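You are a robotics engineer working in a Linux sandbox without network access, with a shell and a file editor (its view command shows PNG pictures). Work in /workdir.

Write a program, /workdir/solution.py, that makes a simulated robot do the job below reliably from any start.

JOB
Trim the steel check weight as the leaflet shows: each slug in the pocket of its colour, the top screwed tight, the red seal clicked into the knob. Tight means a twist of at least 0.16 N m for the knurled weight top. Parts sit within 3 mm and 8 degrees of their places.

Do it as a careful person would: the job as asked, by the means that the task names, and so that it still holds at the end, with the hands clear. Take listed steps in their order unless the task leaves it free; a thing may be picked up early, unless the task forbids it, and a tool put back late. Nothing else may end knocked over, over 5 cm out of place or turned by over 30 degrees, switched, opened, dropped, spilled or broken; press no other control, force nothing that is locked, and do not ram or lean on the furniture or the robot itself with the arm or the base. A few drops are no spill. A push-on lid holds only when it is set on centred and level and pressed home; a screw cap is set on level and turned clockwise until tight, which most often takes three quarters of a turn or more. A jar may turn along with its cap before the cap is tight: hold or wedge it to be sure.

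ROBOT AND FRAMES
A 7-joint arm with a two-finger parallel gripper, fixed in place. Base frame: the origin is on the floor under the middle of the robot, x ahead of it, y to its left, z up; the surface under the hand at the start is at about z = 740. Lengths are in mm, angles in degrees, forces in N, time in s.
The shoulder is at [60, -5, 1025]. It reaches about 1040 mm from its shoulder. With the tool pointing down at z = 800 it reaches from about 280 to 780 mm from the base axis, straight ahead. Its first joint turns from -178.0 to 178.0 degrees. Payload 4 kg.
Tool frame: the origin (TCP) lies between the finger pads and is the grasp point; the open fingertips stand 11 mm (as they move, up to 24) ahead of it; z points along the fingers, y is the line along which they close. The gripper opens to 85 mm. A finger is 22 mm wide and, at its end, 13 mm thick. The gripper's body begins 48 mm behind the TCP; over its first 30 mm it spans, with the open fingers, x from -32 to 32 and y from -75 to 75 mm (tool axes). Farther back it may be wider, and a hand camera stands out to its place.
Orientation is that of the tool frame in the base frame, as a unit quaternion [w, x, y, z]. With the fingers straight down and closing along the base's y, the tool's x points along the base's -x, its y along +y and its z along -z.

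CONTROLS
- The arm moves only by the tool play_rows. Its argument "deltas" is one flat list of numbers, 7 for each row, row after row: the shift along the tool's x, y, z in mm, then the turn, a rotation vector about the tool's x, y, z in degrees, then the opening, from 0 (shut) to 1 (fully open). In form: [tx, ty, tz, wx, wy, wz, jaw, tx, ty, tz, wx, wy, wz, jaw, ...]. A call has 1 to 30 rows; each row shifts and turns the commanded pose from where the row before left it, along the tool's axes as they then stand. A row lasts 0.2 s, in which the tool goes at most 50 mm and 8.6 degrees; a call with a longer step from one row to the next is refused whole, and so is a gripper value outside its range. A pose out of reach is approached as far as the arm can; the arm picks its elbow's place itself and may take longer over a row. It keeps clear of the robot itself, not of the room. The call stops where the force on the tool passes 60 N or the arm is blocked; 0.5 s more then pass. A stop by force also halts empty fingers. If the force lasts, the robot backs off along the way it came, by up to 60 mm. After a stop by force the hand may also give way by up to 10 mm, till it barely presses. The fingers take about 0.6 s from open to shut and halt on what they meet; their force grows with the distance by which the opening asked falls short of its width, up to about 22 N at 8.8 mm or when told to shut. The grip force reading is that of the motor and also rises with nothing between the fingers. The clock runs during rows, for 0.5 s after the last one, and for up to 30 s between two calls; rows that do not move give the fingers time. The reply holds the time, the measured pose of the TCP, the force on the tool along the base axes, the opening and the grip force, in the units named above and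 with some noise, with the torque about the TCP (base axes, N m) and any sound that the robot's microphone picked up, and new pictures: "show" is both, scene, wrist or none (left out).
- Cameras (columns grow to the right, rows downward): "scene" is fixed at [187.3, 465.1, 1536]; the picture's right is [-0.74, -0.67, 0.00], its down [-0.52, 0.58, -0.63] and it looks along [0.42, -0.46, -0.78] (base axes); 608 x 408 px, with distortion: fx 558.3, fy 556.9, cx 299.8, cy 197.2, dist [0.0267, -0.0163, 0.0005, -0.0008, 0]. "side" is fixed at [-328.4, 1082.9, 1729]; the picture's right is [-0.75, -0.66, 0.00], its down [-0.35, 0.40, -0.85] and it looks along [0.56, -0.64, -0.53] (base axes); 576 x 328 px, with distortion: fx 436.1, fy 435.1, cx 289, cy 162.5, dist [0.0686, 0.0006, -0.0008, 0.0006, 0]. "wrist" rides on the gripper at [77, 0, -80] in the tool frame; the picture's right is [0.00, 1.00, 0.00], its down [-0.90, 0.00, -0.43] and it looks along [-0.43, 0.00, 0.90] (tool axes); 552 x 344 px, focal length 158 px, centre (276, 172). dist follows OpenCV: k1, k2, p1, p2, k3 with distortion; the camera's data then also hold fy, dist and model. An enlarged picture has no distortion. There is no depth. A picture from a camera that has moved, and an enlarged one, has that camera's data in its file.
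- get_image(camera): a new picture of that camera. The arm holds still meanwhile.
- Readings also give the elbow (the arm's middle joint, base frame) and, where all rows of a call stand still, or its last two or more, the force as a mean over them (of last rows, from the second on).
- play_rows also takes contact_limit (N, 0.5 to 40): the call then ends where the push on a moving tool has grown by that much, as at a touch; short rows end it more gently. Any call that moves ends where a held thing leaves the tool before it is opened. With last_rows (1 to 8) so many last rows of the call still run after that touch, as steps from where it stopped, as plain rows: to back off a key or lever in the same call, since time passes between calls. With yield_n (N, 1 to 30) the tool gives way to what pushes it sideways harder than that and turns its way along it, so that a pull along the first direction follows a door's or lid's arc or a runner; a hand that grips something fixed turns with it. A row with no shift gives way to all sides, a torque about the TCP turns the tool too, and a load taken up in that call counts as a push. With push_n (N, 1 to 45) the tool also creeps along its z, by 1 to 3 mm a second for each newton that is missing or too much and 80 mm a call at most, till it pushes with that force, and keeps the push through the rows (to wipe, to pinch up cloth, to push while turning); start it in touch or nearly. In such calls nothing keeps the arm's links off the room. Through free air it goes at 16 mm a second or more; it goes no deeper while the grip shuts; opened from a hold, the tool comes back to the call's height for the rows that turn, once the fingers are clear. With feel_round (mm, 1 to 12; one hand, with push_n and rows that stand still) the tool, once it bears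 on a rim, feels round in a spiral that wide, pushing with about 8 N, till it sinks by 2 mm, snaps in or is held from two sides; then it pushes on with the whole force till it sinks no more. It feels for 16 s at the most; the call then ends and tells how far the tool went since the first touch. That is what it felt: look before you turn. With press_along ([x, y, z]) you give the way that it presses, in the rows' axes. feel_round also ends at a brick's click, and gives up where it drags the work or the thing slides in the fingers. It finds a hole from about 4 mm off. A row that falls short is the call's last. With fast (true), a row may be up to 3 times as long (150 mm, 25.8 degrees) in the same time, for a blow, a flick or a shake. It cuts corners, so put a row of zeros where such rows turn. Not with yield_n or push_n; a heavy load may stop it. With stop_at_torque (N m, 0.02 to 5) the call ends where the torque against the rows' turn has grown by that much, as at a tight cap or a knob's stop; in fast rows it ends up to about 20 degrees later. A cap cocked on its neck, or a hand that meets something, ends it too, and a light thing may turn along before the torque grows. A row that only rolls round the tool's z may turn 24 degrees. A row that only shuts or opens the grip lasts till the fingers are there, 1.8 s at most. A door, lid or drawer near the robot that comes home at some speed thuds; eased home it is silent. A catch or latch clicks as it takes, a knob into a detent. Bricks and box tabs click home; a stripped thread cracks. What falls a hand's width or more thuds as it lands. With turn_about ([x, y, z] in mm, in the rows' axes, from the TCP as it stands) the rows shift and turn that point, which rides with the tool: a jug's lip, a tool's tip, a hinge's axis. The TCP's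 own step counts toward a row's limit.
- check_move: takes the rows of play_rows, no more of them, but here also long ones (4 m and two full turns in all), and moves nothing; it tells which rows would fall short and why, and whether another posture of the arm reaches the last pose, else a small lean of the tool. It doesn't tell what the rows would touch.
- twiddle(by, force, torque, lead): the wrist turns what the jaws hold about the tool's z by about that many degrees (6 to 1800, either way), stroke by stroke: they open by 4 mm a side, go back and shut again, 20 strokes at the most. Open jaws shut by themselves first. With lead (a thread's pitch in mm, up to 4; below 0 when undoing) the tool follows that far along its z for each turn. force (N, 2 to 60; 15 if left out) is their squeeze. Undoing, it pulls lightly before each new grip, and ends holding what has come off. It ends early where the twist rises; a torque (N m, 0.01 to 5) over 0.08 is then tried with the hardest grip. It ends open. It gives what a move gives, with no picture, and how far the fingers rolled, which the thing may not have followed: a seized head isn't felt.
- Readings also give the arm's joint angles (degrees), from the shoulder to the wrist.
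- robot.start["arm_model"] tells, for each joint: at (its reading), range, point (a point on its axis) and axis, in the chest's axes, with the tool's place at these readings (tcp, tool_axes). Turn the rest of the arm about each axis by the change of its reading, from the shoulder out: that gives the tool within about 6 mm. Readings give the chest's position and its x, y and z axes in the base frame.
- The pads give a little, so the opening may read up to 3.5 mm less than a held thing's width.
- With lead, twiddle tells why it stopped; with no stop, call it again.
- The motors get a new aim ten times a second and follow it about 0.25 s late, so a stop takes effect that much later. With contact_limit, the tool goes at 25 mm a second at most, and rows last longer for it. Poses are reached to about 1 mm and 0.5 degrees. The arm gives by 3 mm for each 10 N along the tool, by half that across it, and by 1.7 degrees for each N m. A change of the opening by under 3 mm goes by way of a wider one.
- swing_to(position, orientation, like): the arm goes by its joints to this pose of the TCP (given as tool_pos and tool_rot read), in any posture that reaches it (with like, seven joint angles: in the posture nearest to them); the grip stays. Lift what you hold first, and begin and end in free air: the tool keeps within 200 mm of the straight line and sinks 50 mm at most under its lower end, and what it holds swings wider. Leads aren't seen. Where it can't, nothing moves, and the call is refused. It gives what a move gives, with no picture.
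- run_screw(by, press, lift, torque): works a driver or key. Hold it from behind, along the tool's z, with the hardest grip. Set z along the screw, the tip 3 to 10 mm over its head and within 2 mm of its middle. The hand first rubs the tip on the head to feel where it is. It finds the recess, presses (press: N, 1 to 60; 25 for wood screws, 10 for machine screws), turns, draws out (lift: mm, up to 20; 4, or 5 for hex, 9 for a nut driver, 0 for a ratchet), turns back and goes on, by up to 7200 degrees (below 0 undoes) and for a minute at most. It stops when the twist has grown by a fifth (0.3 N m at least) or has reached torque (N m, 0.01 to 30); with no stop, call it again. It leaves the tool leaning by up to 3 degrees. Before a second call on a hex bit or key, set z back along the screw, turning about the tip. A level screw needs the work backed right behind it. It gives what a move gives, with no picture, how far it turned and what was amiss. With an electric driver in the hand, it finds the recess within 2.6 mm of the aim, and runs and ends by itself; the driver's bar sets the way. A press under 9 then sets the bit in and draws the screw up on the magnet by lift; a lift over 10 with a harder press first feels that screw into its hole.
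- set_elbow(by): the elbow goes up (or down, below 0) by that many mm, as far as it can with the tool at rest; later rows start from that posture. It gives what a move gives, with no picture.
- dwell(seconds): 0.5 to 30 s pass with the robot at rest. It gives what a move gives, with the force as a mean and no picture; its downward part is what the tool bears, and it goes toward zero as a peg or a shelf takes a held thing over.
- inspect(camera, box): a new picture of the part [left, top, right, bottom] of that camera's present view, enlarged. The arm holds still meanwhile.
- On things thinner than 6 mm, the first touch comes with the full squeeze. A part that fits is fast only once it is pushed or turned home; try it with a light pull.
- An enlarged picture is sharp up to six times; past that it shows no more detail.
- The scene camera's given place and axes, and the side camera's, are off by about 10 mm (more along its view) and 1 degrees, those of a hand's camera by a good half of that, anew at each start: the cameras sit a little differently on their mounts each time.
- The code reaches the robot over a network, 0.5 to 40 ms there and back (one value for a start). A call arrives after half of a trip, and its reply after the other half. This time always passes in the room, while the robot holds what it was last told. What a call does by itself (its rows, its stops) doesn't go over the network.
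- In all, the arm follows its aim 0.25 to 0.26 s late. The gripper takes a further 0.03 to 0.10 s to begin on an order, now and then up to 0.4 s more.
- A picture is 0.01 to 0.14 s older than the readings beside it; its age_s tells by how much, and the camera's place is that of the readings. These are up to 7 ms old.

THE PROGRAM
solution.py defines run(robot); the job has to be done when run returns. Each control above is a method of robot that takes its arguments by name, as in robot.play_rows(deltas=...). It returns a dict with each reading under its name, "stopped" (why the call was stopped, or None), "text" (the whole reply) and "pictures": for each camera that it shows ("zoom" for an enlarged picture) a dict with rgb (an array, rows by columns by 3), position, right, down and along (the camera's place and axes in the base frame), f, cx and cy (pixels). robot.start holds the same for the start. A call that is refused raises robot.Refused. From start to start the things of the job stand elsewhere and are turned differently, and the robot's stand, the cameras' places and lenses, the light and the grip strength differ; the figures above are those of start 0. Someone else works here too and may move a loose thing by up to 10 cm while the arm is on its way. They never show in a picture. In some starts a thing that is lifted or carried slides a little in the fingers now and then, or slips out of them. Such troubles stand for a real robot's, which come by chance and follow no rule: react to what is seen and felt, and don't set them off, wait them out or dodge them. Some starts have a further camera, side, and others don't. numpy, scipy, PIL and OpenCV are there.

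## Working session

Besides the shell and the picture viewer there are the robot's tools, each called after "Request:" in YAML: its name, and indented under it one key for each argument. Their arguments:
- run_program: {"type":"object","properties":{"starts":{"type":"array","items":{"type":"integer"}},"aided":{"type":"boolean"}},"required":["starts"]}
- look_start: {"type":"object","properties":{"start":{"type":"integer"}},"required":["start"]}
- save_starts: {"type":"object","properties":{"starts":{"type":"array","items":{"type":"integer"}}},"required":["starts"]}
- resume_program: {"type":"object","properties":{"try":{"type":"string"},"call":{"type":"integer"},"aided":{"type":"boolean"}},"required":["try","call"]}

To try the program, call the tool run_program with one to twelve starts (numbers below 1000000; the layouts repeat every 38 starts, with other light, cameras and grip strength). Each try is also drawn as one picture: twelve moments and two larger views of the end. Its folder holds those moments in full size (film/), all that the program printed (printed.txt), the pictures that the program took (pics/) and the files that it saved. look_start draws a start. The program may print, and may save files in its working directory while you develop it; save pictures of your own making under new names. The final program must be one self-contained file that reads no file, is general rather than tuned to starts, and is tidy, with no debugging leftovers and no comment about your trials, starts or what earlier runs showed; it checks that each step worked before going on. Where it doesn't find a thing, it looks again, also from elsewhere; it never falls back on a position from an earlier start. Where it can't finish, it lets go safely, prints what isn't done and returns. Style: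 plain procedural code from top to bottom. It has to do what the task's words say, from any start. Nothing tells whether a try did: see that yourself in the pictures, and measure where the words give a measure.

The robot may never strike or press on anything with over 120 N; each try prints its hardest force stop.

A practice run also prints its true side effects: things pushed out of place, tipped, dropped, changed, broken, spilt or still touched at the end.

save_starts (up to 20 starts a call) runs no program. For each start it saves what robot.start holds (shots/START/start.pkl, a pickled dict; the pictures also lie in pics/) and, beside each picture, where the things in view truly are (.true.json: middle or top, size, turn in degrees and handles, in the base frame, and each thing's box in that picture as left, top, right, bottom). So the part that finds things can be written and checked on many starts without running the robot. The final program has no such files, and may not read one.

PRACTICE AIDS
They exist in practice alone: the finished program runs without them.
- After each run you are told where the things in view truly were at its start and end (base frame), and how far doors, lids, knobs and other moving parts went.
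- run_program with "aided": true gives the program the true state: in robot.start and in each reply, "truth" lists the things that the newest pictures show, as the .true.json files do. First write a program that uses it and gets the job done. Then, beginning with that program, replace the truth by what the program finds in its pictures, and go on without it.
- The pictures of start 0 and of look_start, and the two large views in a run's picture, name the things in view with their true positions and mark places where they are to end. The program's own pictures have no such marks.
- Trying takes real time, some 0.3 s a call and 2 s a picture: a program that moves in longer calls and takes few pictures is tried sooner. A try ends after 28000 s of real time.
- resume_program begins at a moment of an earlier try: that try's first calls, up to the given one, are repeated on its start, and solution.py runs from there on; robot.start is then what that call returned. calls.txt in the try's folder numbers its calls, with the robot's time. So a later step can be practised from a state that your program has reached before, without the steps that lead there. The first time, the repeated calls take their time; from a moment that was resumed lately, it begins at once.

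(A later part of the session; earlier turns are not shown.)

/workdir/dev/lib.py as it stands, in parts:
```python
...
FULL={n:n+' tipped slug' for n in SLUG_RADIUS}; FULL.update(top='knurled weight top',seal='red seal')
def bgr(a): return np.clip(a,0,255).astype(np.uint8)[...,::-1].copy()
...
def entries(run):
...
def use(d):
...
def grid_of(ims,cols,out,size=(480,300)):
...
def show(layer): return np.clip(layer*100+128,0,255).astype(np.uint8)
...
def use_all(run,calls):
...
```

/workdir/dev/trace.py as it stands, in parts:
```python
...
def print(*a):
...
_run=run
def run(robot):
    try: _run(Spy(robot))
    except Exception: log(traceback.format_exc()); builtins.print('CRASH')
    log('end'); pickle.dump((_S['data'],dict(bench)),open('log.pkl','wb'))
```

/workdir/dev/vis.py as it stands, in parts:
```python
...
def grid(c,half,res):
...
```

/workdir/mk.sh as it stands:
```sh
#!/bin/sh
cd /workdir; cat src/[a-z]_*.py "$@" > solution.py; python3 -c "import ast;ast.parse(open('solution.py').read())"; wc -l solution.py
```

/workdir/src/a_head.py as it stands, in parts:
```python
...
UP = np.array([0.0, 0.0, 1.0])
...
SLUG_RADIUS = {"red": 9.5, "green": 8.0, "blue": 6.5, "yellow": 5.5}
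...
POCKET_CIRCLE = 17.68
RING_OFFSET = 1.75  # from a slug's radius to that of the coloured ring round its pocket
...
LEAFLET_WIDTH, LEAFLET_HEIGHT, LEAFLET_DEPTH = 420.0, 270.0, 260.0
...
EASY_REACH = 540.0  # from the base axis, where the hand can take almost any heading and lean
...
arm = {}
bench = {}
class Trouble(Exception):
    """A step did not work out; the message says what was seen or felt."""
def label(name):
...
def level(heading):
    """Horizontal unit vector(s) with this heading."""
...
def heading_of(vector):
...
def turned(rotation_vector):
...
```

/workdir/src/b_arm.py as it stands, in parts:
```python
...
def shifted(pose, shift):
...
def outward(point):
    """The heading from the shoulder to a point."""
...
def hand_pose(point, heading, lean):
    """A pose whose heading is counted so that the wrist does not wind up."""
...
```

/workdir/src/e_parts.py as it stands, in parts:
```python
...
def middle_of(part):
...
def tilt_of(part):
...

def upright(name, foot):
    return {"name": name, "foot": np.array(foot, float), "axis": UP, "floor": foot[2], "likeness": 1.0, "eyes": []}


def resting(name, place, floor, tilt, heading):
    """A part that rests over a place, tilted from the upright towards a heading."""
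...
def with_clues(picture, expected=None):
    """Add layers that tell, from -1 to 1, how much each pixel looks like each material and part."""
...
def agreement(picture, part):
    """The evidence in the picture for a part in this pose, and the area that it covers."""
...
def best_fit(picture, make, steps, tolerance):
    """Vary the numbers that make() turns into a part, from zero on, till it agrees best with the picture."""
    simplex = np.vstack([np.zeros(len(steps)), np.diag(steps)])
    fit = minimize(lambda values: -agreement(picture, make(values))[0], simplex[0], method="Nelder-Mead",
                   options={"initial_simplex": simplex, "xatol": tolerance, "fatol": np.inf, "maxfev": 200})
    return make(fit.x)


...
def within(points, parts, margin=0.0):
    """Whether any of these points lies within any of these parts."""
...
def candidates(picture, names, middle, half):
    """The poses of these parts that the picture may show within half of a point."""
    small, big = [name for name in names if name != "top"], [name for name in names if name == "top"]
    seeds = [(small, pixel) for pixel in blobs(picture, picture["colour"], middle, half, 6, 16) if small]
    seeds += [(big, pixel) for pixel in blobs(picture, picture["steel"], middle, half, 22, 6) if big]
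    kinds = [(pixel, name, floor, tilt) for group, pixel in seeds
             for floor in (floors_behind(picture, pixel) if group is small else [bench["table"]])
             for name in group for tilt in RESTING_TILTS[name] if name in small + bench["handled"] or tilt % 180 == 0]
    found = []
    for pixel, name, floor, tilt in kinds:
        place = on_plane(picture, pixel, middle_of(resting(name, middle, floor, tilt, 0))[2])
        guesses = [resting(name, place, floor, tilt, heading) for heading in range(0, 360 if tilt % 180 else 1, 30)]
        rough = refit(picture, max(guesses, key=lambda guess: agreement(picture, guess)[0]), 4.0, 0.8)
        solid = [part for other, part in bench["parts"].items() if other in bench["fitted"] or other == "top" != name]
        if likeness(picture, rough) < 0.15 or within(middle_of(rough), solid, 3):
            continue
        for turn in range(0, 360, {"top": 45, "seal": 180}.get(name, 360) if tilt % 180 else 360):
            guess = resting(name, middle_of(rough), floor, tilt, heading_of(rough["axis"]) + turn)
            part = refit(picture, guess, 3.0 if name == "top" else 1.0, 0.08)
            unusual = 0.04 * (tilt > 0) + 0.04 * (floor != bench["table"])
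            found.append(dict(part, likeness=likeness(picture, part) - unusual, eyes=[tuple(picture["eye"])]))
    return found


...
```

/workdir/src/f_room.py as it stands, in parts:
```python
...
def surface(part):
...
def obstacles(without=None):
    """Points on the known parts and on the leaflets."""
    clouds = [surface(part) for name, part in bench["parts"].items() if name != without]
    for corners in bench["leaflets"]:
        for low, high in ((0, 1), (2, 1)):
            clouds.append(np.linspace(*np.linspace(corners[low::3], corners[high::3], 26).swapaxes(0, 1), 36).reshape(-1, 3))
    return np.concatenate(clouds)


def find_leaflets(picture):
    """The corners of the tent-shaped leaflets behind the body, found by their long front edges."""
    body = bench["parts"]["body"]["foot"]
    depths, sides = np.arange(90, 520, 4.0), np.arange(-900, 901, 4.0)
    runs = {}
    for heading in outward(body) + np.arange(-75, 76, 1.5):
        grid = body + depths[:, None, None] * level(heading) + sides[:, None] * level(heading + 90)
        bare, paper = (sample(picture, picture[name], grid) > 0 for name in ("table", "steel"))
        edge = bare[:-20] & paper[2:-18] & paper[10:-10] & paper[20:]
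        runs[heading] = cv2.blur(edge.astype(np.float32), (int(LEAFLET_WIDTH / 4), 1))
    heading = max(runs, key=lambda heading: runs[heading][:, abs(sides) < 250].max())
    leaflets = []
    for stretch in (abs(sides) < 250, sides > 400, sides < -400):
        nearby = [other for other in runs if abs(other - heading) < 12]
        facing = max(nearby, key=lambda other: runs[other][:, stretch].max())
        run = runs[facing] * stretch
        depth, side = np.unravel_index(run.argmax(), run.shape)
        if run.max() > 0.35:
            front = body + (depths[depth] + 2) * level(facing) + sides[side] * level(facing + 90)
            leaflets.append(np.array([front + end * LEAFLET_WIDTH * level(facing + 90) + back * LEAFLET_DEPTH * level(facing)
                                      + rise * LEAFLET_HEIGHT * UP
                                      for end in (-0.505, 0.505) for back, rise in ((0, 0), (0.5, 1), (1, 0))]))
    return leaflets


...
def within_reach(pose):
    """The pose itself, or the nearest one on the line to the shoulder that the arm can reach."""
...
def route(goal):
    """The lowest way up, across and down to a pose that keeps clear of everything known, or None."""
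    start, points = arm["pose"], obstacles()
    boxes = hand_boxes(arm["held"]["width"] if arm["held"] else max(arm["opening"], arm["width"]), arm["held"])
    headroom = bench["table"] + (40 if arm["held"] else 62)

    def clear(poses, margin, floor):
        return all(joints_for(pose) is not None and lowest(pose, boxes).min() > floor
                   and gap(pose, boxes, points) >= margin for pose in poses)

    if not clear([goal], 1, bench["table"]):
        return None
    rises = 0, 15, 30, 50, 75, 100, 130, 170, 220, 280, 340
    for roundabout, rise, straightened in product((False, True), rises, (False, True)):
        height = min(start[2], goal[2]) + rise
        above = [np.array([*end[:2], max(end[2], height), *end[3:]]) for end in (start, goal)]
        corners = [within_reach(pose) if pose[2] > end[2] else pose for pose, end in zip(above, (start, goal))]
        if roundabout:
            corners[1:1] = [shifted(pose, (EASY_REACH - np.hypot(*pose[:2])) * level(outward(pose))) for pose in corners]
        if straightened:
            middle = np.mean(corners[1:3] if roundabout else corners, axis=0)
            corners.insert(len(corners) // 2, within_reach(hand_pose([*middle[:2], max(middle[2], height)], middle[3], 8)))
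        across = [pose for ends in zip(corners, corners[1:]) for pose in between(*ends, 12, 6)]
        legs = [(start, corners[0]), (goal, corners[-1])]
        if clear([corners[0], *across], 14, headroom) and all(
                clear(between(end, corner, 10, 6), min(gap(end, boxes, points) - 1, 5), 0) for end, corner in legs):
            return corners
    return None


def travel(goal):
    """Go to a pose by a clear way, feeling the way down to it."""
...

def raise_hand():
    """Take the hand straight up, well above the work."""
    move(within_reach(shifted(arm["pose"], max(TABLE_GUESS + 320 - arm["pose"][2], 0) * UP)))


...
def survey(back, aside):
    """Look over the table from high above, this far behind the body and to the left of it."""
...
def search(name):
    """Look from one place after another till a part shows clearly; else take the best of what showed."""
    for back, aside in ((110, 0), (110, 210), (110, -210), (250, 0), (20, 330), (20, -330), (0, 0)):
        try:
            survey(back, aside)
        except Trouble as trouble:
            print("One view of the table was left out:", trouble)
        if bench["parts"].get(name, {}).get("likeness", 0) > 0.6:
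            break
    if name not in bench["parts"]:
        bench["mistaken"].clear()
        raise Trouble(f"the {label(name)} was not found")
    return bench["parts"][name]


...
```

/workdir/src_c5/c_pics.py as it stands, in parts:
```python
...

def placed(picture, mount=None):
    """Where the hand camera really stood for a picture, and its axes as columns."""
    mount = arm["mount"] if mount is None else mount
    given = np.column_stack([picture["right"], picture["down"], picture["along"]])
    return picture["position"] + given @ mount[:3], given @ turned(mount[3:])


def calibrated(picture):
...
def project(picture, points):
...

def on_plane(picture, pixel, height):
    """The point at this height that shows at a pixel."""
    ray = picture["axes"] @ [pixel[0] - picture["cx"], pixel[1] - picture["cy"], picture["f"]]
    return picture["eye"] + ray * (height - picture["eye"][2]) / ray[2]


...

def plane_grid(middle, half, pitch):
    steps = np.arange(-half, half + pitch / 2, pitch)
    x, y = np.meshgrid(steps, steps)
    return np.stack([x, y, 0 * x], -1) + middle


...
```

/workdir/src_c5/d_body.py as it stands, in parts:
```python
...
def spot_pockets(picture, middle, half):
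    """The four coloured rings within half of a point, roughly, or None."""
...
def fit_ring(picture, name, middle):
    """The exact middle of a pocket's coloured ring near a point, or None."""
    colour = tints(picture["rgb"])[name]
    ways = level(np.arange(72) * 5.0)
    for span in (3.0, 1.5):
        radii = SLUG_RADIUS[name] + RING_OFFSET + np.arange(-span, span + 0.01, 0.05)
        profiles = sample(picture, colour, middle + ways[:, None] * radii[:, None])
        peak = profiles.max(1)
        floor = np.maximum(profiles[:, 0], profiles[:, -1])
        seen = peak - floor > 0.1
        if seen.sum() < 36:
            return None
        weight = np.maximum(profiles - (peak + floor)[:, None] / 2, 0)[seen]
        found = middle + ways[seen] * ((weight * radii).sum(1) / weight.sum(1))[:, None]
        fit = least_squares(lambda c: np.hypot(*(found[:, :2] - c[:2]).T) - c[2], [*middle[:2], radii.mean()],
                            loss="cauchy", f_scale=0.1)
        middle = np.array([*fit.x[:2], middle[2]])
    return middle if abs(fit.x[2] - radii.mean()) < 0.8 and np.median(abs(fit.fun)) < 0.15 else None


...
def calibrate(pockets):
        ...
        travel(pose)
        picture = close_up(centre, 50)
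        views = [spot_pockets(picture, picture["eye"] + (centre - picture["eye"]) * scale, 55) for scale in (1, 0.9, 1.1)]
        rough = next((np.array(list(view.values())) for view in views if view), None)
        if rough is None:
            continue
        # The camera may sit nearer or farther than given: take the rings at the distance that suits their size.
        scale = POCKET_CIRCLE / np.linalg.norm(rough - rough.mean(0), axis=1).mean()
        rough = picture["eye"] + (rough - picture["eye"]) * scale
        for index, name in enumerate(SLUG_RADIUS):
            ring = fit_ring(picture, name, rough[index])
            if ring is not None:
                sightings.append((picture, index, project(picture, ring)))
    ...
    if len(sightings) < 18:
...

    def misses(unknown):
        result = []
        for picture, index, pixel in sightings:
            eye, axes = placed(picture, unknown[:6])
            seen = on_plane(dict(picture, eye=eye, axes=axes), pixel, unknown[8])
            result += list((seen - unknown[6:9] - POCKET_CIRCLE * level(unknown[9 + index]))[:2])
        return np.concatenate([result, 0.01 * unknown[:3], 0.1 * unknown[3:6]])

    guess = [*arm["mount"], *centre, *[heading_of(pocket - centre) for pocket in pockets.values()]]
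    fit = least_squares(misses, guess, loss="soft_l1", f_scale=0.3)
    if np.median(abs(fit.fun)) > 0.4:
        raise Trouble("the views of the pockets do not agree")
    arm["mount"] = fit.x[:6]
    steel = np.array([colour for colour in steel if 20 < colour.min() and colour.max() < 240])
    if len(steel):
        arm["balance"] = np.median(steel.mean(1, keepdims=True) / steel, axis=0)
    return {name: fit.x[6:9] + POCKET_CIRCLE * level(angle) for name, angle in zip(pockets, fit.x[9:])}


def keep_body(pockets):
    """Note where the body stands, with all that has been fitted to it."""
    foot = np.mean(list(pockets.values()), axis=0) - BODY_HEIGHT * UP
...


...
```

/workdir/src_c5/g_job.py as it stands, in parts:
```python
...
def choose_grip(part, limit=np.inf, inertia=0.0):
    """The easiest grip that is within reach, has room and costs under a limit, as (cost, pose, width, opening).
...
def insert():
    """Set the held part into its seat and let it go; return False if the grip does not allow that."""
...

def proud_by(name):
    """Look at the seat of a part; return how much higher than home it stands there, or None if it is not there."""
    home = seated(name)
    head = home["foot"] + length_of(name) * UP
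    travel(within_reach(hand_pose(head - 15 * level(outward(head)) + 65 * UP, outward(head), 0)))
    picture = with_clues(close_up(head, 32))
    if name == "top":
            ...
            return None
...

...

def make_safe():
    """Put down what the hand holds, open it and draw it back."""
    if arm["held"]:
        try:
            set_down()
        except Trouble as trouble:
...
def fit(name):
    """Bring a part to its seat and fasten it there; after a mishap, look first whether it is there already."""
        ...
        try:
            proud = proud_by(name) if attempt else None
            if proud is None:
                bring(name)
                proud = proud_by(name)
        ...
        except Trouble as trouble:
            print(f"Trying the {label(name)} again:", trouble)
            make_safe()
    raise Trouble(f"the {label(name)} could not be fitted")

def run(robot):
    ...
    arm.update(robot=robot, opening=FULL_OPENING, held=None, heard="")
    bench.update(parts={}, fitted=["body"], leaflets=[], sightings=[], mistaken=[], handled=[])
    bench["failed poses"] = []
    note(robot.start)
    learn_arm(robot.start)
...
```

```bash
cd /workdir && cat > t.py <<'E'
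exec(open('dev/lib.py').read())
ims=[]
for run,calls in (('032_start55',(267,270,273,276,279,282,308)),('031_start39',(275,)),('031_start49',(362,365))):
  for d in entries(run):
    if d['calls'] in calls and d.get('expected') is not None:
        p=use(d); e=d['expected']; t=d['truth'][FULL['seal']]
        q=with_clues(p,e); c=candidates(q,['seal'],middle_of(e),70)
        print(run,d['calls'],t['centre'],t['tilt'],[(middle_of(x).round(0).tolist(),tilt_of(x),round(heading_of(x['axis'])),round(float(x['likeness']),2)) for x in c if x['likeness']>0.4])
        px=project(p,np.array(t['centre'])).astype(int); r=int(22*p['f']/np.linalg.norm(p['eye']-t['centre']))
        s=np.s_[max(px[1]-r,0):px[1]+r,max(px[0]-r,0):px[0]+r]
        ims+=[bgr(p['rgb'])[s],show(q['red'])[s]]
grid_of(ims,6,'v/a.png',(240,240))
E
python3 t.py
```

```text
032_start55 267 [437.0, 389.0, 747.0] 55 [([439.0, 391.0, 749.0], 0, 0, 0.65), ([436.0, 387.0, 749.0], 56, 46, 0.59), ([439.0, 390.0, 749.0], 56, -145, 0.78), ([434.0, 386.0, 748.0], 90, 42, 0.55), ([439.0, 390.0, 748.0], 90, -140, 0.67), ([436.0, 387.0, 749.0], 180, 0, 0.53)]
032_start55 270 [437.0, 389.0, 747.0] 55 [([435.0, 391.0, 749.0], 0, 0, 0.69), ([437.0, 387.0, 749.0], 56, 125, 0.77), ([434.0, 390.0, 749.0], 56, -45, 0.56), ([437.0, 390.0, 748.0], 90, -107, 0.87), ([438.0, 386.0, 748.0], 90, 114, 0.76), ([438.0, 386.0, 749.0], 180, 0, 0.72)]
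032_start55 273 [437.0, 389.0, 747.0] 55 [([435.0, 392.0, 749.0], 0, 0, 0.58), ([437.0, 388.0, 749.0], 56, 124, 0.73), ([434.0, 392.0, 749.0], 56, -52, 0.5), ([437.0, 390.0, 748.0], 90, -102, 0.81), ([438.0, 385.0, 748.0], 90, 108, 0.69), ([439.0, 385.0, 749.0], 180, 0, 0.66)]
032_start55 276 [437.0, 389.0, 747.0] 55 [([438.0, 392.0, 749.0], 0, 0, 0.52), ([436.0, 388.0, 749.0], 56, 64, 0.54), ([438.0, 390.0, 749.0], 56, -144, 0.8), ([436.0, 389.0, 748.0], 90, -9, 0.55), ([438.0, 390.0, 748.0], 90, -131, 0.62), ([437.0, 388.0, 749.0], 180, 0, 0.55)]
032_start55 279 [437.0, 389.0, 747.0] 55 [([439.0, 391.0, 749.0], 0, 0, 0.64), ([436.0, 388.0, 749.0], 56, 49, 0.6), ([438.0, 390.0, 749.0], 56, -145, 0.78), ([436.0, 386.0, 748.0], 90, 72, 0.59), ([439.0, 391.0, 748.0], 90, -138, 0.67), ([436.0, 387.0, 749.0], 180, 0, 0.54)]
032_start55 282 [437.0, 389.0, 747.0] 55 [([435.0, 392.0, 749.0], 0, 0, 0.57), ([436.0, 388.0, 749.0], 56, 114, 0.72), ([435.0, 388.0, 749.0], 56, 65, 0.67), ([435.0, 390.0, 748.0], 90, -59, 0.65), ([439.0, 385.0, 748.0], 90, 124, 0.69), ([439.0, 385.0, 749.0], 180, 0, 0.65)]
032_start55 308 [437.0, 389.0, 747.0] 55 [([432.0, 390.0, 749.0], 0, 0, 0.73), ([437.0, 390.0, 749.0], 56, -150, 0.89), ([436.0, 387.0, 749.0], 56, 125, 0.83), ([439.0, 385.0, 748.0], 90, 130, 0.81), ([436.0, 390.0, 748.0], 90, -80, 0.84), ([439.0, 386.0, 749.0], 180, 0, 0.7)]
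031_start39 275 [450.0, -54.0, 747.0] 55 [([449.0, -57.0, 748.0], 0, 0, 0.91), ([450.0, -57.0, 748.0], 56, 119, 0.75), ([450.0, -54.0, 748.0], 56, -111, 0.91), ([450.0, -55.0, 748.0], 90, -111, 0.77), ([449.0, -57.0, 748.0], 90, 78, 0.69), ([449.0, -56.0, 748.0], 180, 0, 0.81)]
031_start49 362 [616.0, 135.0, 748.0] 91 [([616.0, 129.0, 749.0], 0, 0, 0.73), ([614.0, 133.0, 748.0], 56, -56, 0.75), ([616.0, 131.0, 748.0], 56, 89, 0.67), ([613.0, 135.0, 748.0], 90, -56, 0.68), ([616.0, 130.0, 748.0], 90, 98, 0.71), ([614.0, 135.0, 749.0], 180, 0, 0.67)]
031_start49 365 [616.0, 135.0, 748.0] 91 [([616.0, 130.0, 749.0], 0, 0, 0.72), ([614.0, 132.0, 748.0], 56, -19, 0.71), ([616.0, 131.0, 748.0], 56, 104, 0.65), ([614.0, 132.0, 748.0], 90, -9, 0.66), ([616.0, 129.0, 748.0], 90, 102, 0.64), ([615.0, 134.0, 749.0], 180, 0, 0.71)]
```

View /workdir/v/a.png

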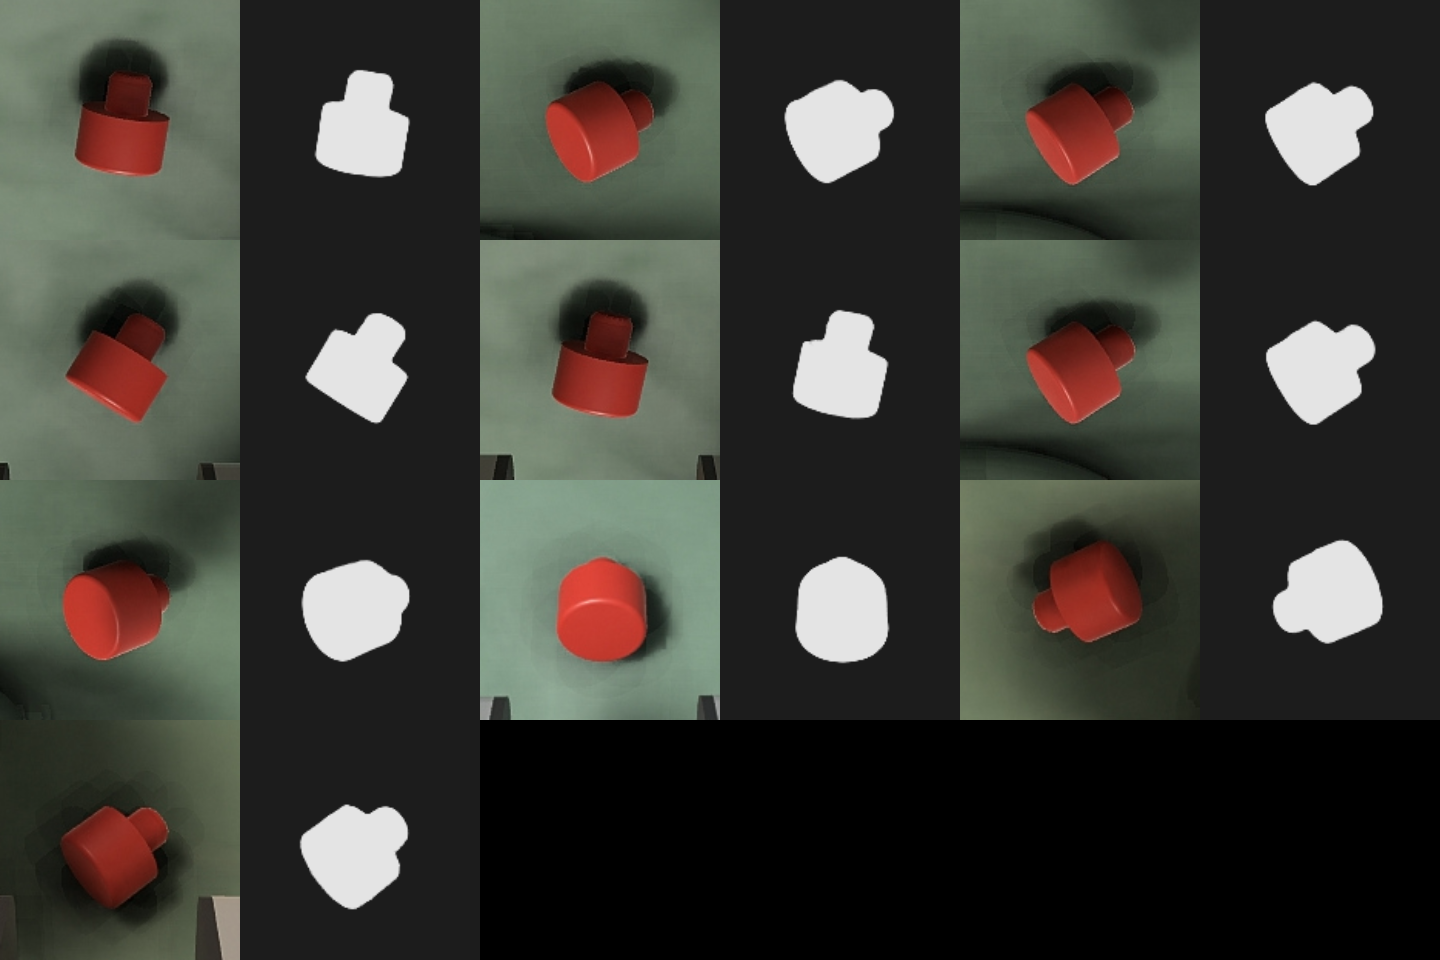

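```bash
cd /workdir && cat > t2.py <<'E'
from dev.ed import *
sub('e','''range(0, 360, {"top": 45, "seal": 180}.get(name, 360) if tilt % 180 else 360):''','''range(0, 360, 45 if tilt % 180 and name not in SLUG_RADIUS else 360):''')
E
python3 t2.py; time python3 t.py; awk 'length>120' src/*.py | wc -l; python3 -m pyflakes --version; python3 -m pylint --version; python3 -m pycodestyle --version
```

```text
032_start55 267 [437.0, 389.0, 747.0] 55 [([439.0, 391.0, 749.0], 0, 0, 0.65), ([436.0, 387.0, 749.0], 56, 46, 0.59), ([436.0, 387.0, 749.0], 56, 55, 0.58), ([436.0, 388.0, 749.0], 56, 44, 0.6), ([439.0, 390.0, 749.0], 56, -145, 0.78), ([439.0, 390.0, 749.0], 56, -145, 0.78), ([439.0, 390.0, 749.0], 56, -145, 0.78), ([436.0, 387.0, 749.0], 56, 45, 0.59), ([435.0, 389.0, 749.0], 56, 6, 0.52), ([434.0, 386.0, 748.0], 90, 42, 0.55), ([436.0, 386.0, 748.0], 90, 70, 0.58), ([437.0, 387.0, 748.0], 90, 117, 0.48), ([439.0, 390.0, 748.0], 90, -140, 0.67), ([439.0, 390.0, 748.0], 90, -140, 0.67), ([439.0, 390.0, 748.0], 90, -140, 0.67), ([435.0, 388.0, 748.0], 90, 9, 0.57), ([434.0, 388.0, 748.0], 90, 5, 0.56), ([436.0, 387.0, 749.0], 180, 0, 0.53)]
032_start55 270 [437.0, 389.0, 747.0] 55 [([435.0, 391.0, 749.0], 0, 0, 0.69), ([437.0, 387.0, 749.0], 56, 125, 0.77), ([438.0, 389.0, 749.0], 56, 163, 0.74), ([437.0, 390.0, 749.0], 56, -144, 0.88), ([437.0, 390.0, 749.0], 56, -145, 0.88), ([434.0, 390.0, 749.0], 56, -45, 0.56), ([435.0, 389.0, 749.0], 56, -5, 0.6), ([435.0, 388.0, 749.0], 56, 64, 0.73), ([436.0, 387.0, 749.0], 56, 104, 0.79), ([437.0, 390.0, 748.0], 90, -107, 0.87), ([435.0, 390.0, 748.0], 90, -50, 0.67), ([434.0, 388.0, 748.0], 90, -4, 0.66), ([434.0, 388.0, 748.0], 90, -3, 0.66), ([438.0, 386.0, 748.0], 90, 114, 0.76), ([438.0, 386.0, 748.0], 90, 113, 0.76), ([438.0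, 386.0, 748.0], 90, 112, 0.76), ([437.0, 390.0, 748.0], 90, -106, 0.86), ([438.0, 386.0, 749.0], 180, 0, 0.72)]
032_start55 273 [437.0, 389.0, 747.0] 55 [([435.0, 392.0, 749.0], 0, 0, 0.58), ([437.0, 388.0, 749.0], 56, 124, 0.73), ([438.0, 390.0, 749.0], 56, 159, 0.68), ([437.0, 390.0, 749.0], 56, -145, 0.87), ([437.0, 390.0, 749.0], 56, -145, 0.87), ([434.0, 392.0, 749.0], 56, -52, 0.5), ([435.0, 389.0, 749.0], 56, -2, 0.58), ([434.0, 388.0, 749.0], 56, 42, 0.64), ([437.0, 388.0, 749.0], 56, 119, 0.73), ([437.0, 390.0, 748.0], 90, -102, 0.81), ([435.0, 390.0, 748.0], 90, -57, 0.65), ([434.0, 388.0, 748.0], 90, 3, 0.63), ([434.0, 388.0, 748.0], 90, 4, 0.63), ([438.0, 385.0, 748.0], 90, 108, 0.69), ([439.0, 384.0, 748.0], 90, 117, 0.7), ([438.0, 384.0, 748.0], 90, 117, 0.7), ([437.0, 390.0, 748.0], 90, -103, 0.81), ([439.0, 385.0, 749.0], 180, 0, 0.66)]
032_start55 276 [437.0, 389.0, 747.0] 55 [([438.0, 392.0, 749.0], 0, 0, 0.52), ([436.0, 388.0, 749.0], 56, 64, 0.54), ([436.0, 388.0, 749.0], 56, 63, 0.54), ([436.0, 388.0, 749.0], 56, 65, 0.53), ([438.0, 390.0, 749.0], 56, -144, 0.8), ([438.0, 390.0, 749.0], 56, -144, 0.8), ([435.0, 389.0, 749.0], 56, 26, 0.51), ([435.0, 389.0, 749.0], 56, 28, 0.51), ([435.0, 389.0, 749.0], 56, 25, 0.51), ([436.0, 389.0, 748.0], 90, -9, 0.55), ([436.0, 389.0, 748.0], 90, -9, 0.55), ([437.0, 387.0, 748.0], 90, 85, 0.54), ([437.0, 387.0, 748.0], 90, 86, 0.54), ([438.0, 390.0, 748.0], 90, -131, 0.62), ([438.0, 390.0, 748.0], 90, -130, 0.62), ([438.0, 390.0, 748.0], 90, -131, 0.62), ([436.0, 389.0, 748.0], 90, -8, 0.55), ([437.0, 388.0, 749.0], 180, 0, 0.55)]
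032_start55 279 [437.0, 389.0, 747.0] 55 [([439.0, 391.0, 749.0], 0, 0, 0.64), ([436.0, 388.0, 749.0], 56, 49, 0.6), ([436.0, 387.0, 749.0], 56, 51, 0.6), ([436.0, 388.0, 749.0], 56, 48, 0.6), ([438.0, 390.0, 749.0], 56, -144, 0.78), ([438.0, 390.0, 749.0], 56, -145, 0.78), ([438.0, 390.0, 749.0], 56, -145, 0.78), ([436.0, 388.0, 749.0], 56, 48, 0.6), ([435.0, 390.0, 749.0], 56, 9, 0.52), ([436.0, 386.0, 748.0], 90, 72, 0.59), ([435.0, 386.0, 748.0], 90, 72, 0.58), ([439.0, 391.0, 748.0], 90, -139, 0.67), ([439.0, 391.0, 748.0], 90, -138, 0.67), ([439.0, 391.0, 748.0], 90, -138, 0.67), ([435.0, 390.0, 748.0], 90, -47, 0.49), ([434.0, 388.0, 748.0], 90, 12, 0.57), ([434.0, 387.0, 748.0], 90, 28, 0.54), ([436.0, 387.0, 749.0], 180, 0, 0.54)]
032_start55 282 [437.0, 389.0, 747.0] 55 [([435.0, 392.0, 749.0], 0, 0, 0.57), ([436.0, 388.0, 749.0], 56, 114, 0.72), ([437.0, 389.0, 749.0], 56, 129, 0.71), ([437.0, 391.0, 749.0], 56, -146, 0.86), ([437.0, 391.0, 749.0], 56, -146, 0.86), ([435.0, 388.0, 749.0], 56, 65, 0.67), ([435.0, 390.0, 749.0], 56, -14, 0.56), ([435.0, 388.0, 749.0], 56, 66, 0.67), ([435.0, 388.0, 749.0], 56, 66, 0.67), ([435.0, 390.0, 748.0], 90, -59, 0.65), ([434.0, 388.0, 748.0], 90, 4, 0.63), ([434.0, 388.0, 748.0], 90, 5, 0.63), ([438.0, 385.0, 748.0], 90, 110, 0.69), ([439.0, 385.0, 748.0], 90, 124, 0.69), ([439.0, 385.0, 748.0], 90, 118, 0.69), ([438.0, 391.0, 748.0], 90, -103, 0.8), ([438.0, 391.0, 748.0], 90, -103, 0.8), ([439.0, 385.0, 749.0], 180, 0, 0.65)]
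032_start55 308 [437.0, 389.0, 747.0] 55 [([432.0, 390.0, 749.0], 0, 0, 0.73), ([437.0, 390.0, 749.0], 56, -150, 0.89), ([437.0, 390.0, 749.0], 56, -151, 0.89), ([437.0, 390.0, 749.0], 56, -151, 0.89), ([433.0, 388.0, 749.0], 56, -4, 0.63), ([436.0, 387.0, 749.0], 56, 125, 0.83), ([436.0, 387.0, 749.0], 56, 125, 0.83), ([436.0, 387.0, 749.0], 56, 127, 0.84), ([437.0, 388.0, 749.0], 56, 169, 0.85), ([439.0, 385.0, 748.0], 90, 130, 0.81), ([440.0, 386.0, 748.0], 90, 157, 0.79), ([439.0, 385.0, 748.0], 90, 132, 0.81), ([436.0, 390.0, 748.0], 90, -78, 0.84), ([436.0, 390.0, 748.0], 90, -80, 0.84), ([434.0, 389.0, 748.0], 90, -26, 0.75), ([435.0, 387.0, 748.0], 90, 27, 0.7), ([439.0, 385.0, 748.0], 90, 131, 0.81), ([439.0, 386.0, 749.0], 180, 0, 0.7)]
031_start39 275 [450.0, -54.0, 747.0] 55 [([449.0, -57.0, 748.0], 0, 0, 0.91), ([450.0, -57.0, 748.0], 56, 119, 0.75), ([452.0, -57.0, 748.0], 56, 156, 0.74), ([450.0, -54.0, 748.0], 56, -111, 0.91), ([450.0, -54.0, 748.0], 56, -111, 0.91), ([450.0, -54.0, 748.0], 56, -111, 0.91), ([447.0, -56.0, 748.0], 56, -15, 0.74), ([448.0, -57.0, 748.0], 56, 28, 0.74), ([449.0, -57.0, 748.0], 56, 72, 0.74), ([450.0, -55.0, 748.0], 90, -111, 0.77), ([450.0, -55.0, 748.0], 90, -111, 0.77), ([449.0, -57.0, 748.0], 90, 70, 0.69), ([448.0, -56.0, 748.0], 90, 32, 0.68), ([449.0, -57.0, 748.0], 90, 78, 0.69), ([450.0, -57.0, 748.0], 90, 97, 0.69), ([451.0, -56.0, 748.0], 90, 159, 0.63), ([450.0, -55.0, 748.0], 90, -111, 0.77), ([449.0, -56.0, 748.0], 180, 0, 0.81)]
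031_start49 362 [616.0, 135.0, 748.0] 91 [([616.0, 129.0, 749.0], 0, 0, 0.73), ([614.0, 133.0, 748.0], 56, -56, 0.75), ([614.0, 132.0, 748.0], 56, -25, 0.73), ([613.0, 132.0, 748.0], 56, -30, 0.73), ([616.0, 131.0, 748.0], 56, 83, 0.67), ([616.0, 131.0, 748.0], 56, 89, 0.67), ([616.0, 131.0, 748.0], 56, 89, 0.67), ([616.0, 134.0, 748.0], 56, -90, 0.78), ([616.0, 134.0, 748.0], 56, -92, 0.78), ([613.0, 135.0, 748.0], 90, -56, 0.68), ([613.0, 134.0, 748.0], 90, -25, 0.7), ([613.0, 134.0, 748.0], 90, -25, 0.7), ([616.0, 130.0, 748.0], 90, 98, 0.71), ([616.0, 130.0, 748.0], 90, 98, 0.71), ([616.0, 130.0, 748.0], 90, 98, 0.71), ([616.0, 134.0, 748.0], 90, -123, 0.89), ([616.0, 134.0, 748.0], 90, -123, 0.89), ([614.0, 135.0, 749.0], 180, 0, 0.67)]
031_start49 365 [616.0, 135.0, 748.0] 91 [([616.0, 130.0, 749.0], 0, 0, 0.72), ([614.0, 132.0, 748.0], 56, -19, 0.71), ([614.0, 132.0, 748.0], 56, -19, 0.71), ([616.0, 131.0, 748.0], 56, 96, 0.65), ([616.0, 131.0, 748.0], 56, 97, 0.65), ([616.0, 131.0, 748.0], 56, 104, 0.65), ([617.0, 134.0, 748.0], 56, -107, 0.75), ([617.0, 134.0, 748.0], 56, -107, 0.75), ([614.0, 133.0, 748.0], 56, -44, 0.69), ([614.0, 132.0, 748.0], 90, -9, 0.66), ([614.0, 132.0, 748.0], 90, -2, 0.66), ([616.0, 130.0, 748.0], 90, 101, 0.65), ([616.0, 130.0, 748.0], 90, 101, 0.65), ([616.0, 129.0, 748.0], 90, 102, 0.64), ([617.0, 134.0, 748.0], 90, -124, 0.87), ([617.0, 134.0, 748.0], 90, -124, 0.87), ([613.0, 133.0, 748.0], 90, -13, 0.65), ([615.0, 134.0, 749.0], 180, 0, 0.71)]
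8
real	0m3.033s
user	0m3.067s
sys	0m0.091s
python3.13: No module named pyflakes
python3.13: No module named pylint
python3.13: No module named pycodestyle
```

```bash
cd /workdir && cat > t2.py <<'E'
from dev.ed import *
# varied viewpoints on later searches
sub('f','''    for back, aside in ((110, 0), (110, 210), (110, -210), (250, 0), (20, 330), (20, -330), (0, 0)):
        try:
            survey(back, aside)
''','''    shift = 70 * min(bench["vain searches"], 1) * level(137 * bench["vain searches"])  # new views each time
    for back, aside in ((110, 0), (110, 210), (110, -210), (250, 0), (20, 330), (20, -330), (0, 0)):
        try:
            survey(back + shift[0], aside + shift[1])
''')
sub('f','''        bench["mistaken"].clear()
        raise Trouble(f"the {label(name)} was not found")
''','''        bench["mistaken"].clear()
        bench["vain searches"] += 1
        raise Trouble(f"the {label(name)} was not found")
''')
sub('g','''    bench["mistaken"].clear()
    bench["failed poses"].clear()
''','''    bench.update({"mistaken": [], "failed poses": [], "vain searches": 0})
''')
sub('g','''    bench.update(parts={}, fitted=["body"], leaflets=[], sightings=[], mistaken=[], handled=[])
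    bench["failed poses"] = []
''','''    bench.update({"parts": {}, "fitted": ["body"], "handled": [], "leaflets": [], "sightings": [],
                  "mistaken": [], "failed poses": [], "vain searches": 0})
''')
sub('g','''def proud_by(name):
    """Look at the seat of a part; return how much higher than home it stands there, or None if it is not there."""
''','''def proud_by(name, turn=0):
    """Look at the seat of a part; return how much higher than home it stands there, or None if it is not there."""
''')
sub('g','''    travel(within_reach(hand_pose(head - 15 * level(outward(head)) + 65 * UP, outward(head), 0)))
''','''    heading = outward(head) + turn
    travel(within_reach(hand_pose(head - 15 * level(heading) + 65 * UP, heading, 0)))
''')
sub('g','''            proud = proud_by(name) if attempt else None
            if proud is None:
''','''            proud = None
            if attempt:
                make_safe()
                proud = proud_by(name, turn=(-40, 0, 40)[attempt % 3])
            if proud is None:
''')
sub('g','''            print(f"Trying the {label(name)} again:", trouble)
            make_safe()
''','''            print(f"Trying the {label(name)} again:", trouble)
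''')
sub('g','''    try:
        raise_hand()
    except Trouble as trouble:
        print("The hand could not be raised:", trouble)''','''    try:
        make_safe()
        raise_hand()
    except Trouble as trouble:
        print("The hand could not be raised:", trouble)''')
E
python3 t2.py; cat > dev/griptest.py <<'E'
exec(open('dev/lib.py').read())
import collections
rng=np.random.default_rng(1); S=collections.defaultdict(list)
for run in sorted(glob.glob('runs/032_start*'))[::2]:
    D=entries(run[5:]); d,p=use_all(run[5:],D[2]['calls']); arm['held']=None
    body=bench['parts']['body']['foot']
    bench['parts']={k:v for k,v in bench['parts'].items() if k=='body'}
    for name,tilt,rel in (('red',90,90),('yellow',90,90),('blue',90,45),('green',90,0),('yellow',0,0),('seal',56,90),('seal',90,0),('seal',180,0),('seal',0,0)):
        row=''
        for b in range(0,360,45):
            a=outward(body)+b
            for r in np.arange(45,80,0.5):
                part=resting(name,body+r*level(a),body[2],tilt,a+rel)
                if not within(surface(part),[bench['parts']['body']],float(sys.argv[1])): break
            g=choose_grip(part); row+='.' if g else 'X'; S[name,tilt,rel].append(g is None)
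        print(run[-7:],'r=%.0f'%np.hypot(*body[:2]),name,tilt,rel,row,flush=True)
print({k:round(np.mean(v),2) for k,v in S.items()})
E
timeout 550 python3 dev/griptest.py 0.5
```

```text
start51 r=650 red 90 90 XX..X..X
start51 r=650 yellow 90 90 XX..X..X
start51 r=650 blue 90 45 X.......
start51 r=650 green 90 0 X.......
start51 r=650 yellow 0 0 X.......
start51 r=650 seal 56 90 XXXXXXXX
start51 r=650 seal 90 0 X...X...
start51 r=650 seal 180 0 XXXXXXXX
start51 r=650 seal 0 0 ........
start53 r=618 red 90 90 XX..X..X
start53 r=618 yellow 90 90 XX..X..X
start53 r=618 blue 90 45 X.......
start53 r=618 green 90 0 X.......
start53 r=618 yellow 0 0 X.......
start53 r=618 seal 56 90 XXXXXXXX
start53 r=618 seal 90 0 XX..X..X
start53 r=618 seal 180 0 XXXXXXXX
start53 r=618 seal 0 0 X.......
start55 r=547 red 90 90 ....X...
start55 r=547 yellow 90 90 ....X...
start55 r=547 blue 90 45 ........
```

```bash
cd /workdir && ./mk.sh && awk 'length>120{print FILENAME":"FNR": "length": "$0}' src/*.py; cat > dev/lint.py <<'E'
import ast,re,collections
s=open('/workdir/solution.py').read(); t=ast.parse(s)
loads=collections.Counter(n.id for n in ast.walk(t) if isinstance(n,ast.Name) and isinstance(n.ctx,ast.Load))
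for n in t.body:
    names=[n.name] if isinstance(n,(ast.FunctionDef,ast.ClassDef)) else [x.id for g in n.targets for x in ast.walk(g) if isinstance(x,ast.Name)] if isinstance(n,ast.Assign) else [a.asname or a.name for a in n.names] if isinstance(n,(ast.Import,ast.ImportFrom)) else []
    for x in names:
        if not loads[x]: print('unused',x)
tops={n.name for n in t.body if isinstance(n,ast.FunctionDef)}
for f in t.body:
    if isinstance(f,ast.FunctionDef):
        st={n.id for n in ast.walk(f) if isinstance(n,ast.Name) and isinstance(n.ctx,ast.Store)}|{a.arg for a in f.args.args}
        ld={n.id for n in ast.walk(f) if isinstance(n,ast.Name) and isinstance(n.ctx,ast.Load)}
        if st-ld-{'_'}: print(f.name,'unused local',st-ld-{'_'})
        if st&tops: print(f.name,'shadows',st&tops)
        if not ast.get_docstring(f): print('no doc',f.name)
E
python3 dev/lint.py
```

```text
1516 solution.py
src/d_body.py:13: 121:             on, outside, inside = (cv2.warpAffine(colours[name], np.column_stack([np.eye(2), -way[:2] * (radius + out)]),
src/d_body.py:73: 122:         views = [spot_pockets(picture, picture["eye"] + (centre - picture["eye"]) * scale, 55) for scale in (1, 0.9, 1.1)]
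src/e_parts.py:39: 121:     return np.array([[z * np.cos(side), z * np.sin(side), -np.hypot(x, y)], [-np.sin(side), np.cos(side), 0], [x, y, z]])
src/e_parts.py:185: 124:     return best_fit(picture, lambda v: resting(part["name"], place + v[:2], part["floor"], tilt, heading + 4 * v[2:].sum()),
src/f_room.py:57: 125:             clouds.append(np.linspace(*np.linspace(corners[low::3], corners[high::3], 26).swapaxes(0, 1), 36).reshape(-1, 3))
src/f_room.py:80: 125:             leaflets.append(np.array([front + end * LEAFLET_WIDTH * level(facing + 90) + back * LEAFLET_DEPTH * level(facing)
src/f_room.py:132: 121:             corners[1:1] = [shifted(pose, (EASY_REACH - np.hypot(*pose[:2])) * level(outward(pose))) for pose in corners]
src/f_room.py:135: 123:             corners.insert(len(corners) // 2, within_reach(hand_pose([*middle[:2], max(middle[2], height)], middle[3], 8)))
no doc label
no doc unit
no doc heading_of
no doc wrap
no doc turned
no doc shifted
no doc set_jaws
no doc calibrated
no doc project
no doc plane_grid
no doc enlarge
fit_ring shadows {'fit'}
calibrate shadows {'fit'}
no doc length_of
no doc middle_of
no doc tilt_of
no doc apart
no doc upright
no doc end_for_end
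best_fit shadows {'fit'}
no doc surface
find_leaflets shadows {'run'}
no doc still_loose
no doc run
```

```bash
cd /workdir && cat > t2.py <<'E'
from dev.ed import *
sub('d','''            on, outside, inside = (cv2.warpAffine(colours[name], np.column_stack([np.eye(2), -way[:2] * (radius + out)]),
                                                  grid.shape[:2]) for out in (RING_OFFSET, 4.7, -1.8))
''','''            shifts = [np.column_stack([np.eye(2), -way[:2] * (radius + out)]) for out in (RING_OFFSET, 4.7, -1.8)]
            on, outside, inside = (cv2.warpAffine(colours[name], shift, grid.shape[:2]) for shift in shifts)
''')
sub('d','''        views = [spot_pockets(picture, picture["eye"] + (centre - picture["eye"]) * scale, 55) for scale in (1, 0.9, 1.1)]
''','''        eye = picture["eye"]
        views = (spot_pockets(picture, eye + (centre - eye) * scale, 55) for scale in (1, 0.9, 1.1))
''')
sub('d','''        rough = picture["eye"] + (rough - picture["eye"]) * scale
''','''        rough = eye + (rough - eye) * scale
''')
sub('d','''        fit = least_squares(lambda c: np.hypot(*(found[:, :2] - c[:2]).T) - c[2], [*middle[:2], radii.mean()],
                            loss="cauchy", f_scale=0.1)
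        middle = np.array([*fit.x[:2], middle[2]])
    return middle if abs(fit.x[2] - radii.mean()) < 0.8 and np.median(abs(fit.fun)) < 0.15 else None
''','''        ring = least_squares(lambda c: np.hypot(*(found[:, :2] - c[:2]).T) - c[2], [*middle[:2], radii.mean()],
                             loss="cauchy", f_scale=0.1)
        middle = np.array([*ring.x[:2], middle[2]])
    return middle if abs(ring.x[2] - radii.mean()) < 0.8 and np.median(abs(ring.fun)) < 0.15 else None
''')
cut('d','    def misses(unknown):','def keep_body','''    def misses(unknown):
        mount, middle, angles = np.split(unknown, [6, 9])
        result = []
        for picture, index, pixel in sightings:
            seen = on_plane(calibrated(picture, mount), pixel, middle[2])
            result += list((seen - middle - POCKET_CIRCLE * level(angles[index]))[:2])
        return np.concatenate([result, 0.01 * mount[:3], 0.1 * mount[3:]])

    guess = [*arm["mount"], *centre, *[heading_of(pocket - centre) for pocket in pockets.values()]]
    solved = least_squares(misses, guess, loss="soft_l1", f_scale=0.3)
    if np.median(abs(solved.fun)) > 0.4:
        raise Trouble("the views of the pockets do not agree")
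    arm["mount"], centre, angles = np.split(solved.x, [6, 9])
    steel = np.array([colour for colour in steel if 20 < colour.min() and colour.max() < 240])
    if len(steel):
        arm["balance"] = np.median(steel.mean(1, keepdims=True) / steel, axis=0)
    return {name: centre + POCKET_CIRCLE * level(angle) for name, angle in zip(pockets, angles)}


''')
sub('d','"""Note where the body stands, with all that has been fitted to it."""','"""Note where the body and its pockets stand, and with that the height of the table."""')
cut('c','def placed(picture','def on_plane','''def calibrated(picture, mount=None):
    """A picture with the place where the hand camera really stood for it, and with its axes as columns."""
    mount = arm["mount"] if mount is None else mount
    given = np.column_stack([picture["right"], picture["down"], picture["along"]])
    return dict(picture, eye=picture["position"] + given @ mount[:3], axes=given @ turned(mount[3:]))


def project(picture, points):
    """The pixels at which points show."""
    local = (np.asarray(points, float) - picture["eye"]) @ picture["axes"]
    return local[..., :2] / np.maximum(local[..., 2:], 1e-3) * picture["f"] + [picture["cx"], picture["cy"]]


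''')
sub('c','def plane_grid(middle, half, pitch):\n','def plane_grid(middle, half, pitch):\n    """A level square of points round a middle."""\n')
sub('e','''    return np.array([[z * np.cos(side), z * np.sin(side), -np.hypot(x, y)], [-np.sin(side), np.cos(side), 0], [x, y, z]])
''','''    cos, sin = np.cos(side), np.sin(side)
    return np.array([[z * cos, z * sin, -np.hypot(x, y)], [-sin, cos, 0], [x, y, z]])
''')
sub('e','''    fit = minimize(lambda values: -agreement(picture, make(values))[0], simplex[0], method="Nelder-Mead",
                   options={"initial_simplex": simplex, "xatol": tolerance, "fatol": np.inf, "maxfev": 200})
    return make(fit.x)
''','''    best = minimize(lambda values: -agreement(picture, make(values))[0], simplex[0], method="Nelder-Mead",
                    options={"initial_simplex": simplex, "xatol": tolerance, "fatol": np.inf, "maxfev": 200})
    return make(best.x)
''')
sub('e','''    return best_fit(picture, lambda v: resting(part["name"], place + v[:2], part["floor"], tilt, heading + 4 * v[2:].sum()),
                    [step] * (3 if tilt % 180 else 2), tolerance)
''','''
    def moved(values):
        return resting(part["name"], place + values[:2], part["floor"], tilt, heading + 4 * values[2:].sum())

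    return best_fit(picture, moved, [step] * (3 if tilt % 180 else 2), tolerance)
''')
sub('e','def upright(name, foot):\n','def upright(name, foot):\n    """A part that stands on this point; eyes are the places from which a part has been seen."""\n')
sub('f','''        for low, high in ((0, 1), (2, 1)):
            clouds.append(np.linspace(*np.linspace(corners[low::3], corners[high::3], 26).swapaxes(0, 1), 36).reshape(-1, 3))
''','''        for foot in (corners[0::3], corners[2::3]):
            left, right = np.linspace(foot, corners[1::3], 26).swapaxes(0, 1)
            clouds.append(np.linspace(left, right, 36).reshape(-1, 3))
''')
cut('f','        run = runs[facing] * stretch','    return leaflets','''        edge = runs[facing] * stretch
        depth, side = np.unravel_index(edge.argmax(), edge.shape)
        if edge.max() > 0.35:
            back, along = level(facing), level(facing + 90)
            front = body + (depths[depth] + 2) * back + sides[side] * along
            gable = np.array([0 * back, LEAFLET_DEPTH / 2 * back + LEAFLET_HEIGHT * UP, LEAFLET_DEPTH * back])
            leaflets.append(np.concatenate([front + gable + end * LEAFLET_WIDTH * along for end in (-0.505, 0.505)]))
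''')
cut('f','        if roundabout:','        across = [pose','''        if roundabout:
            corners[1:1] = [shifted(end, (EASY_REACH - np.hypot(*end[:2])) * level(outward(end))) for end in corners]
        if straightened:
            x, y, z, heading, _ = np.mean(corners[1:3] if roundabout else corners, axis=0)
            corners.insert(len(corners) // 2, within_reach(hand_pose([x, y, max(z, height)], heading, 8)))
''')
sub('g','def run(robot):\n','def run(robot):\n    """Measure the body, then fit the slugs, the top and the seal in turn."""\n')
E
python3 t2.py && ./mk.sh && python3 dev/lint.py | grep -v "no doc"; awk 'length>120{print FILENAME":"FNR": "length": "$0}' src/*.py; grep -n "placed(" src/*.py dev/*.py | head; ./mk.sh dev/trace.py
```

```text
1521 solution.py
unused run
1583 solution.py
```

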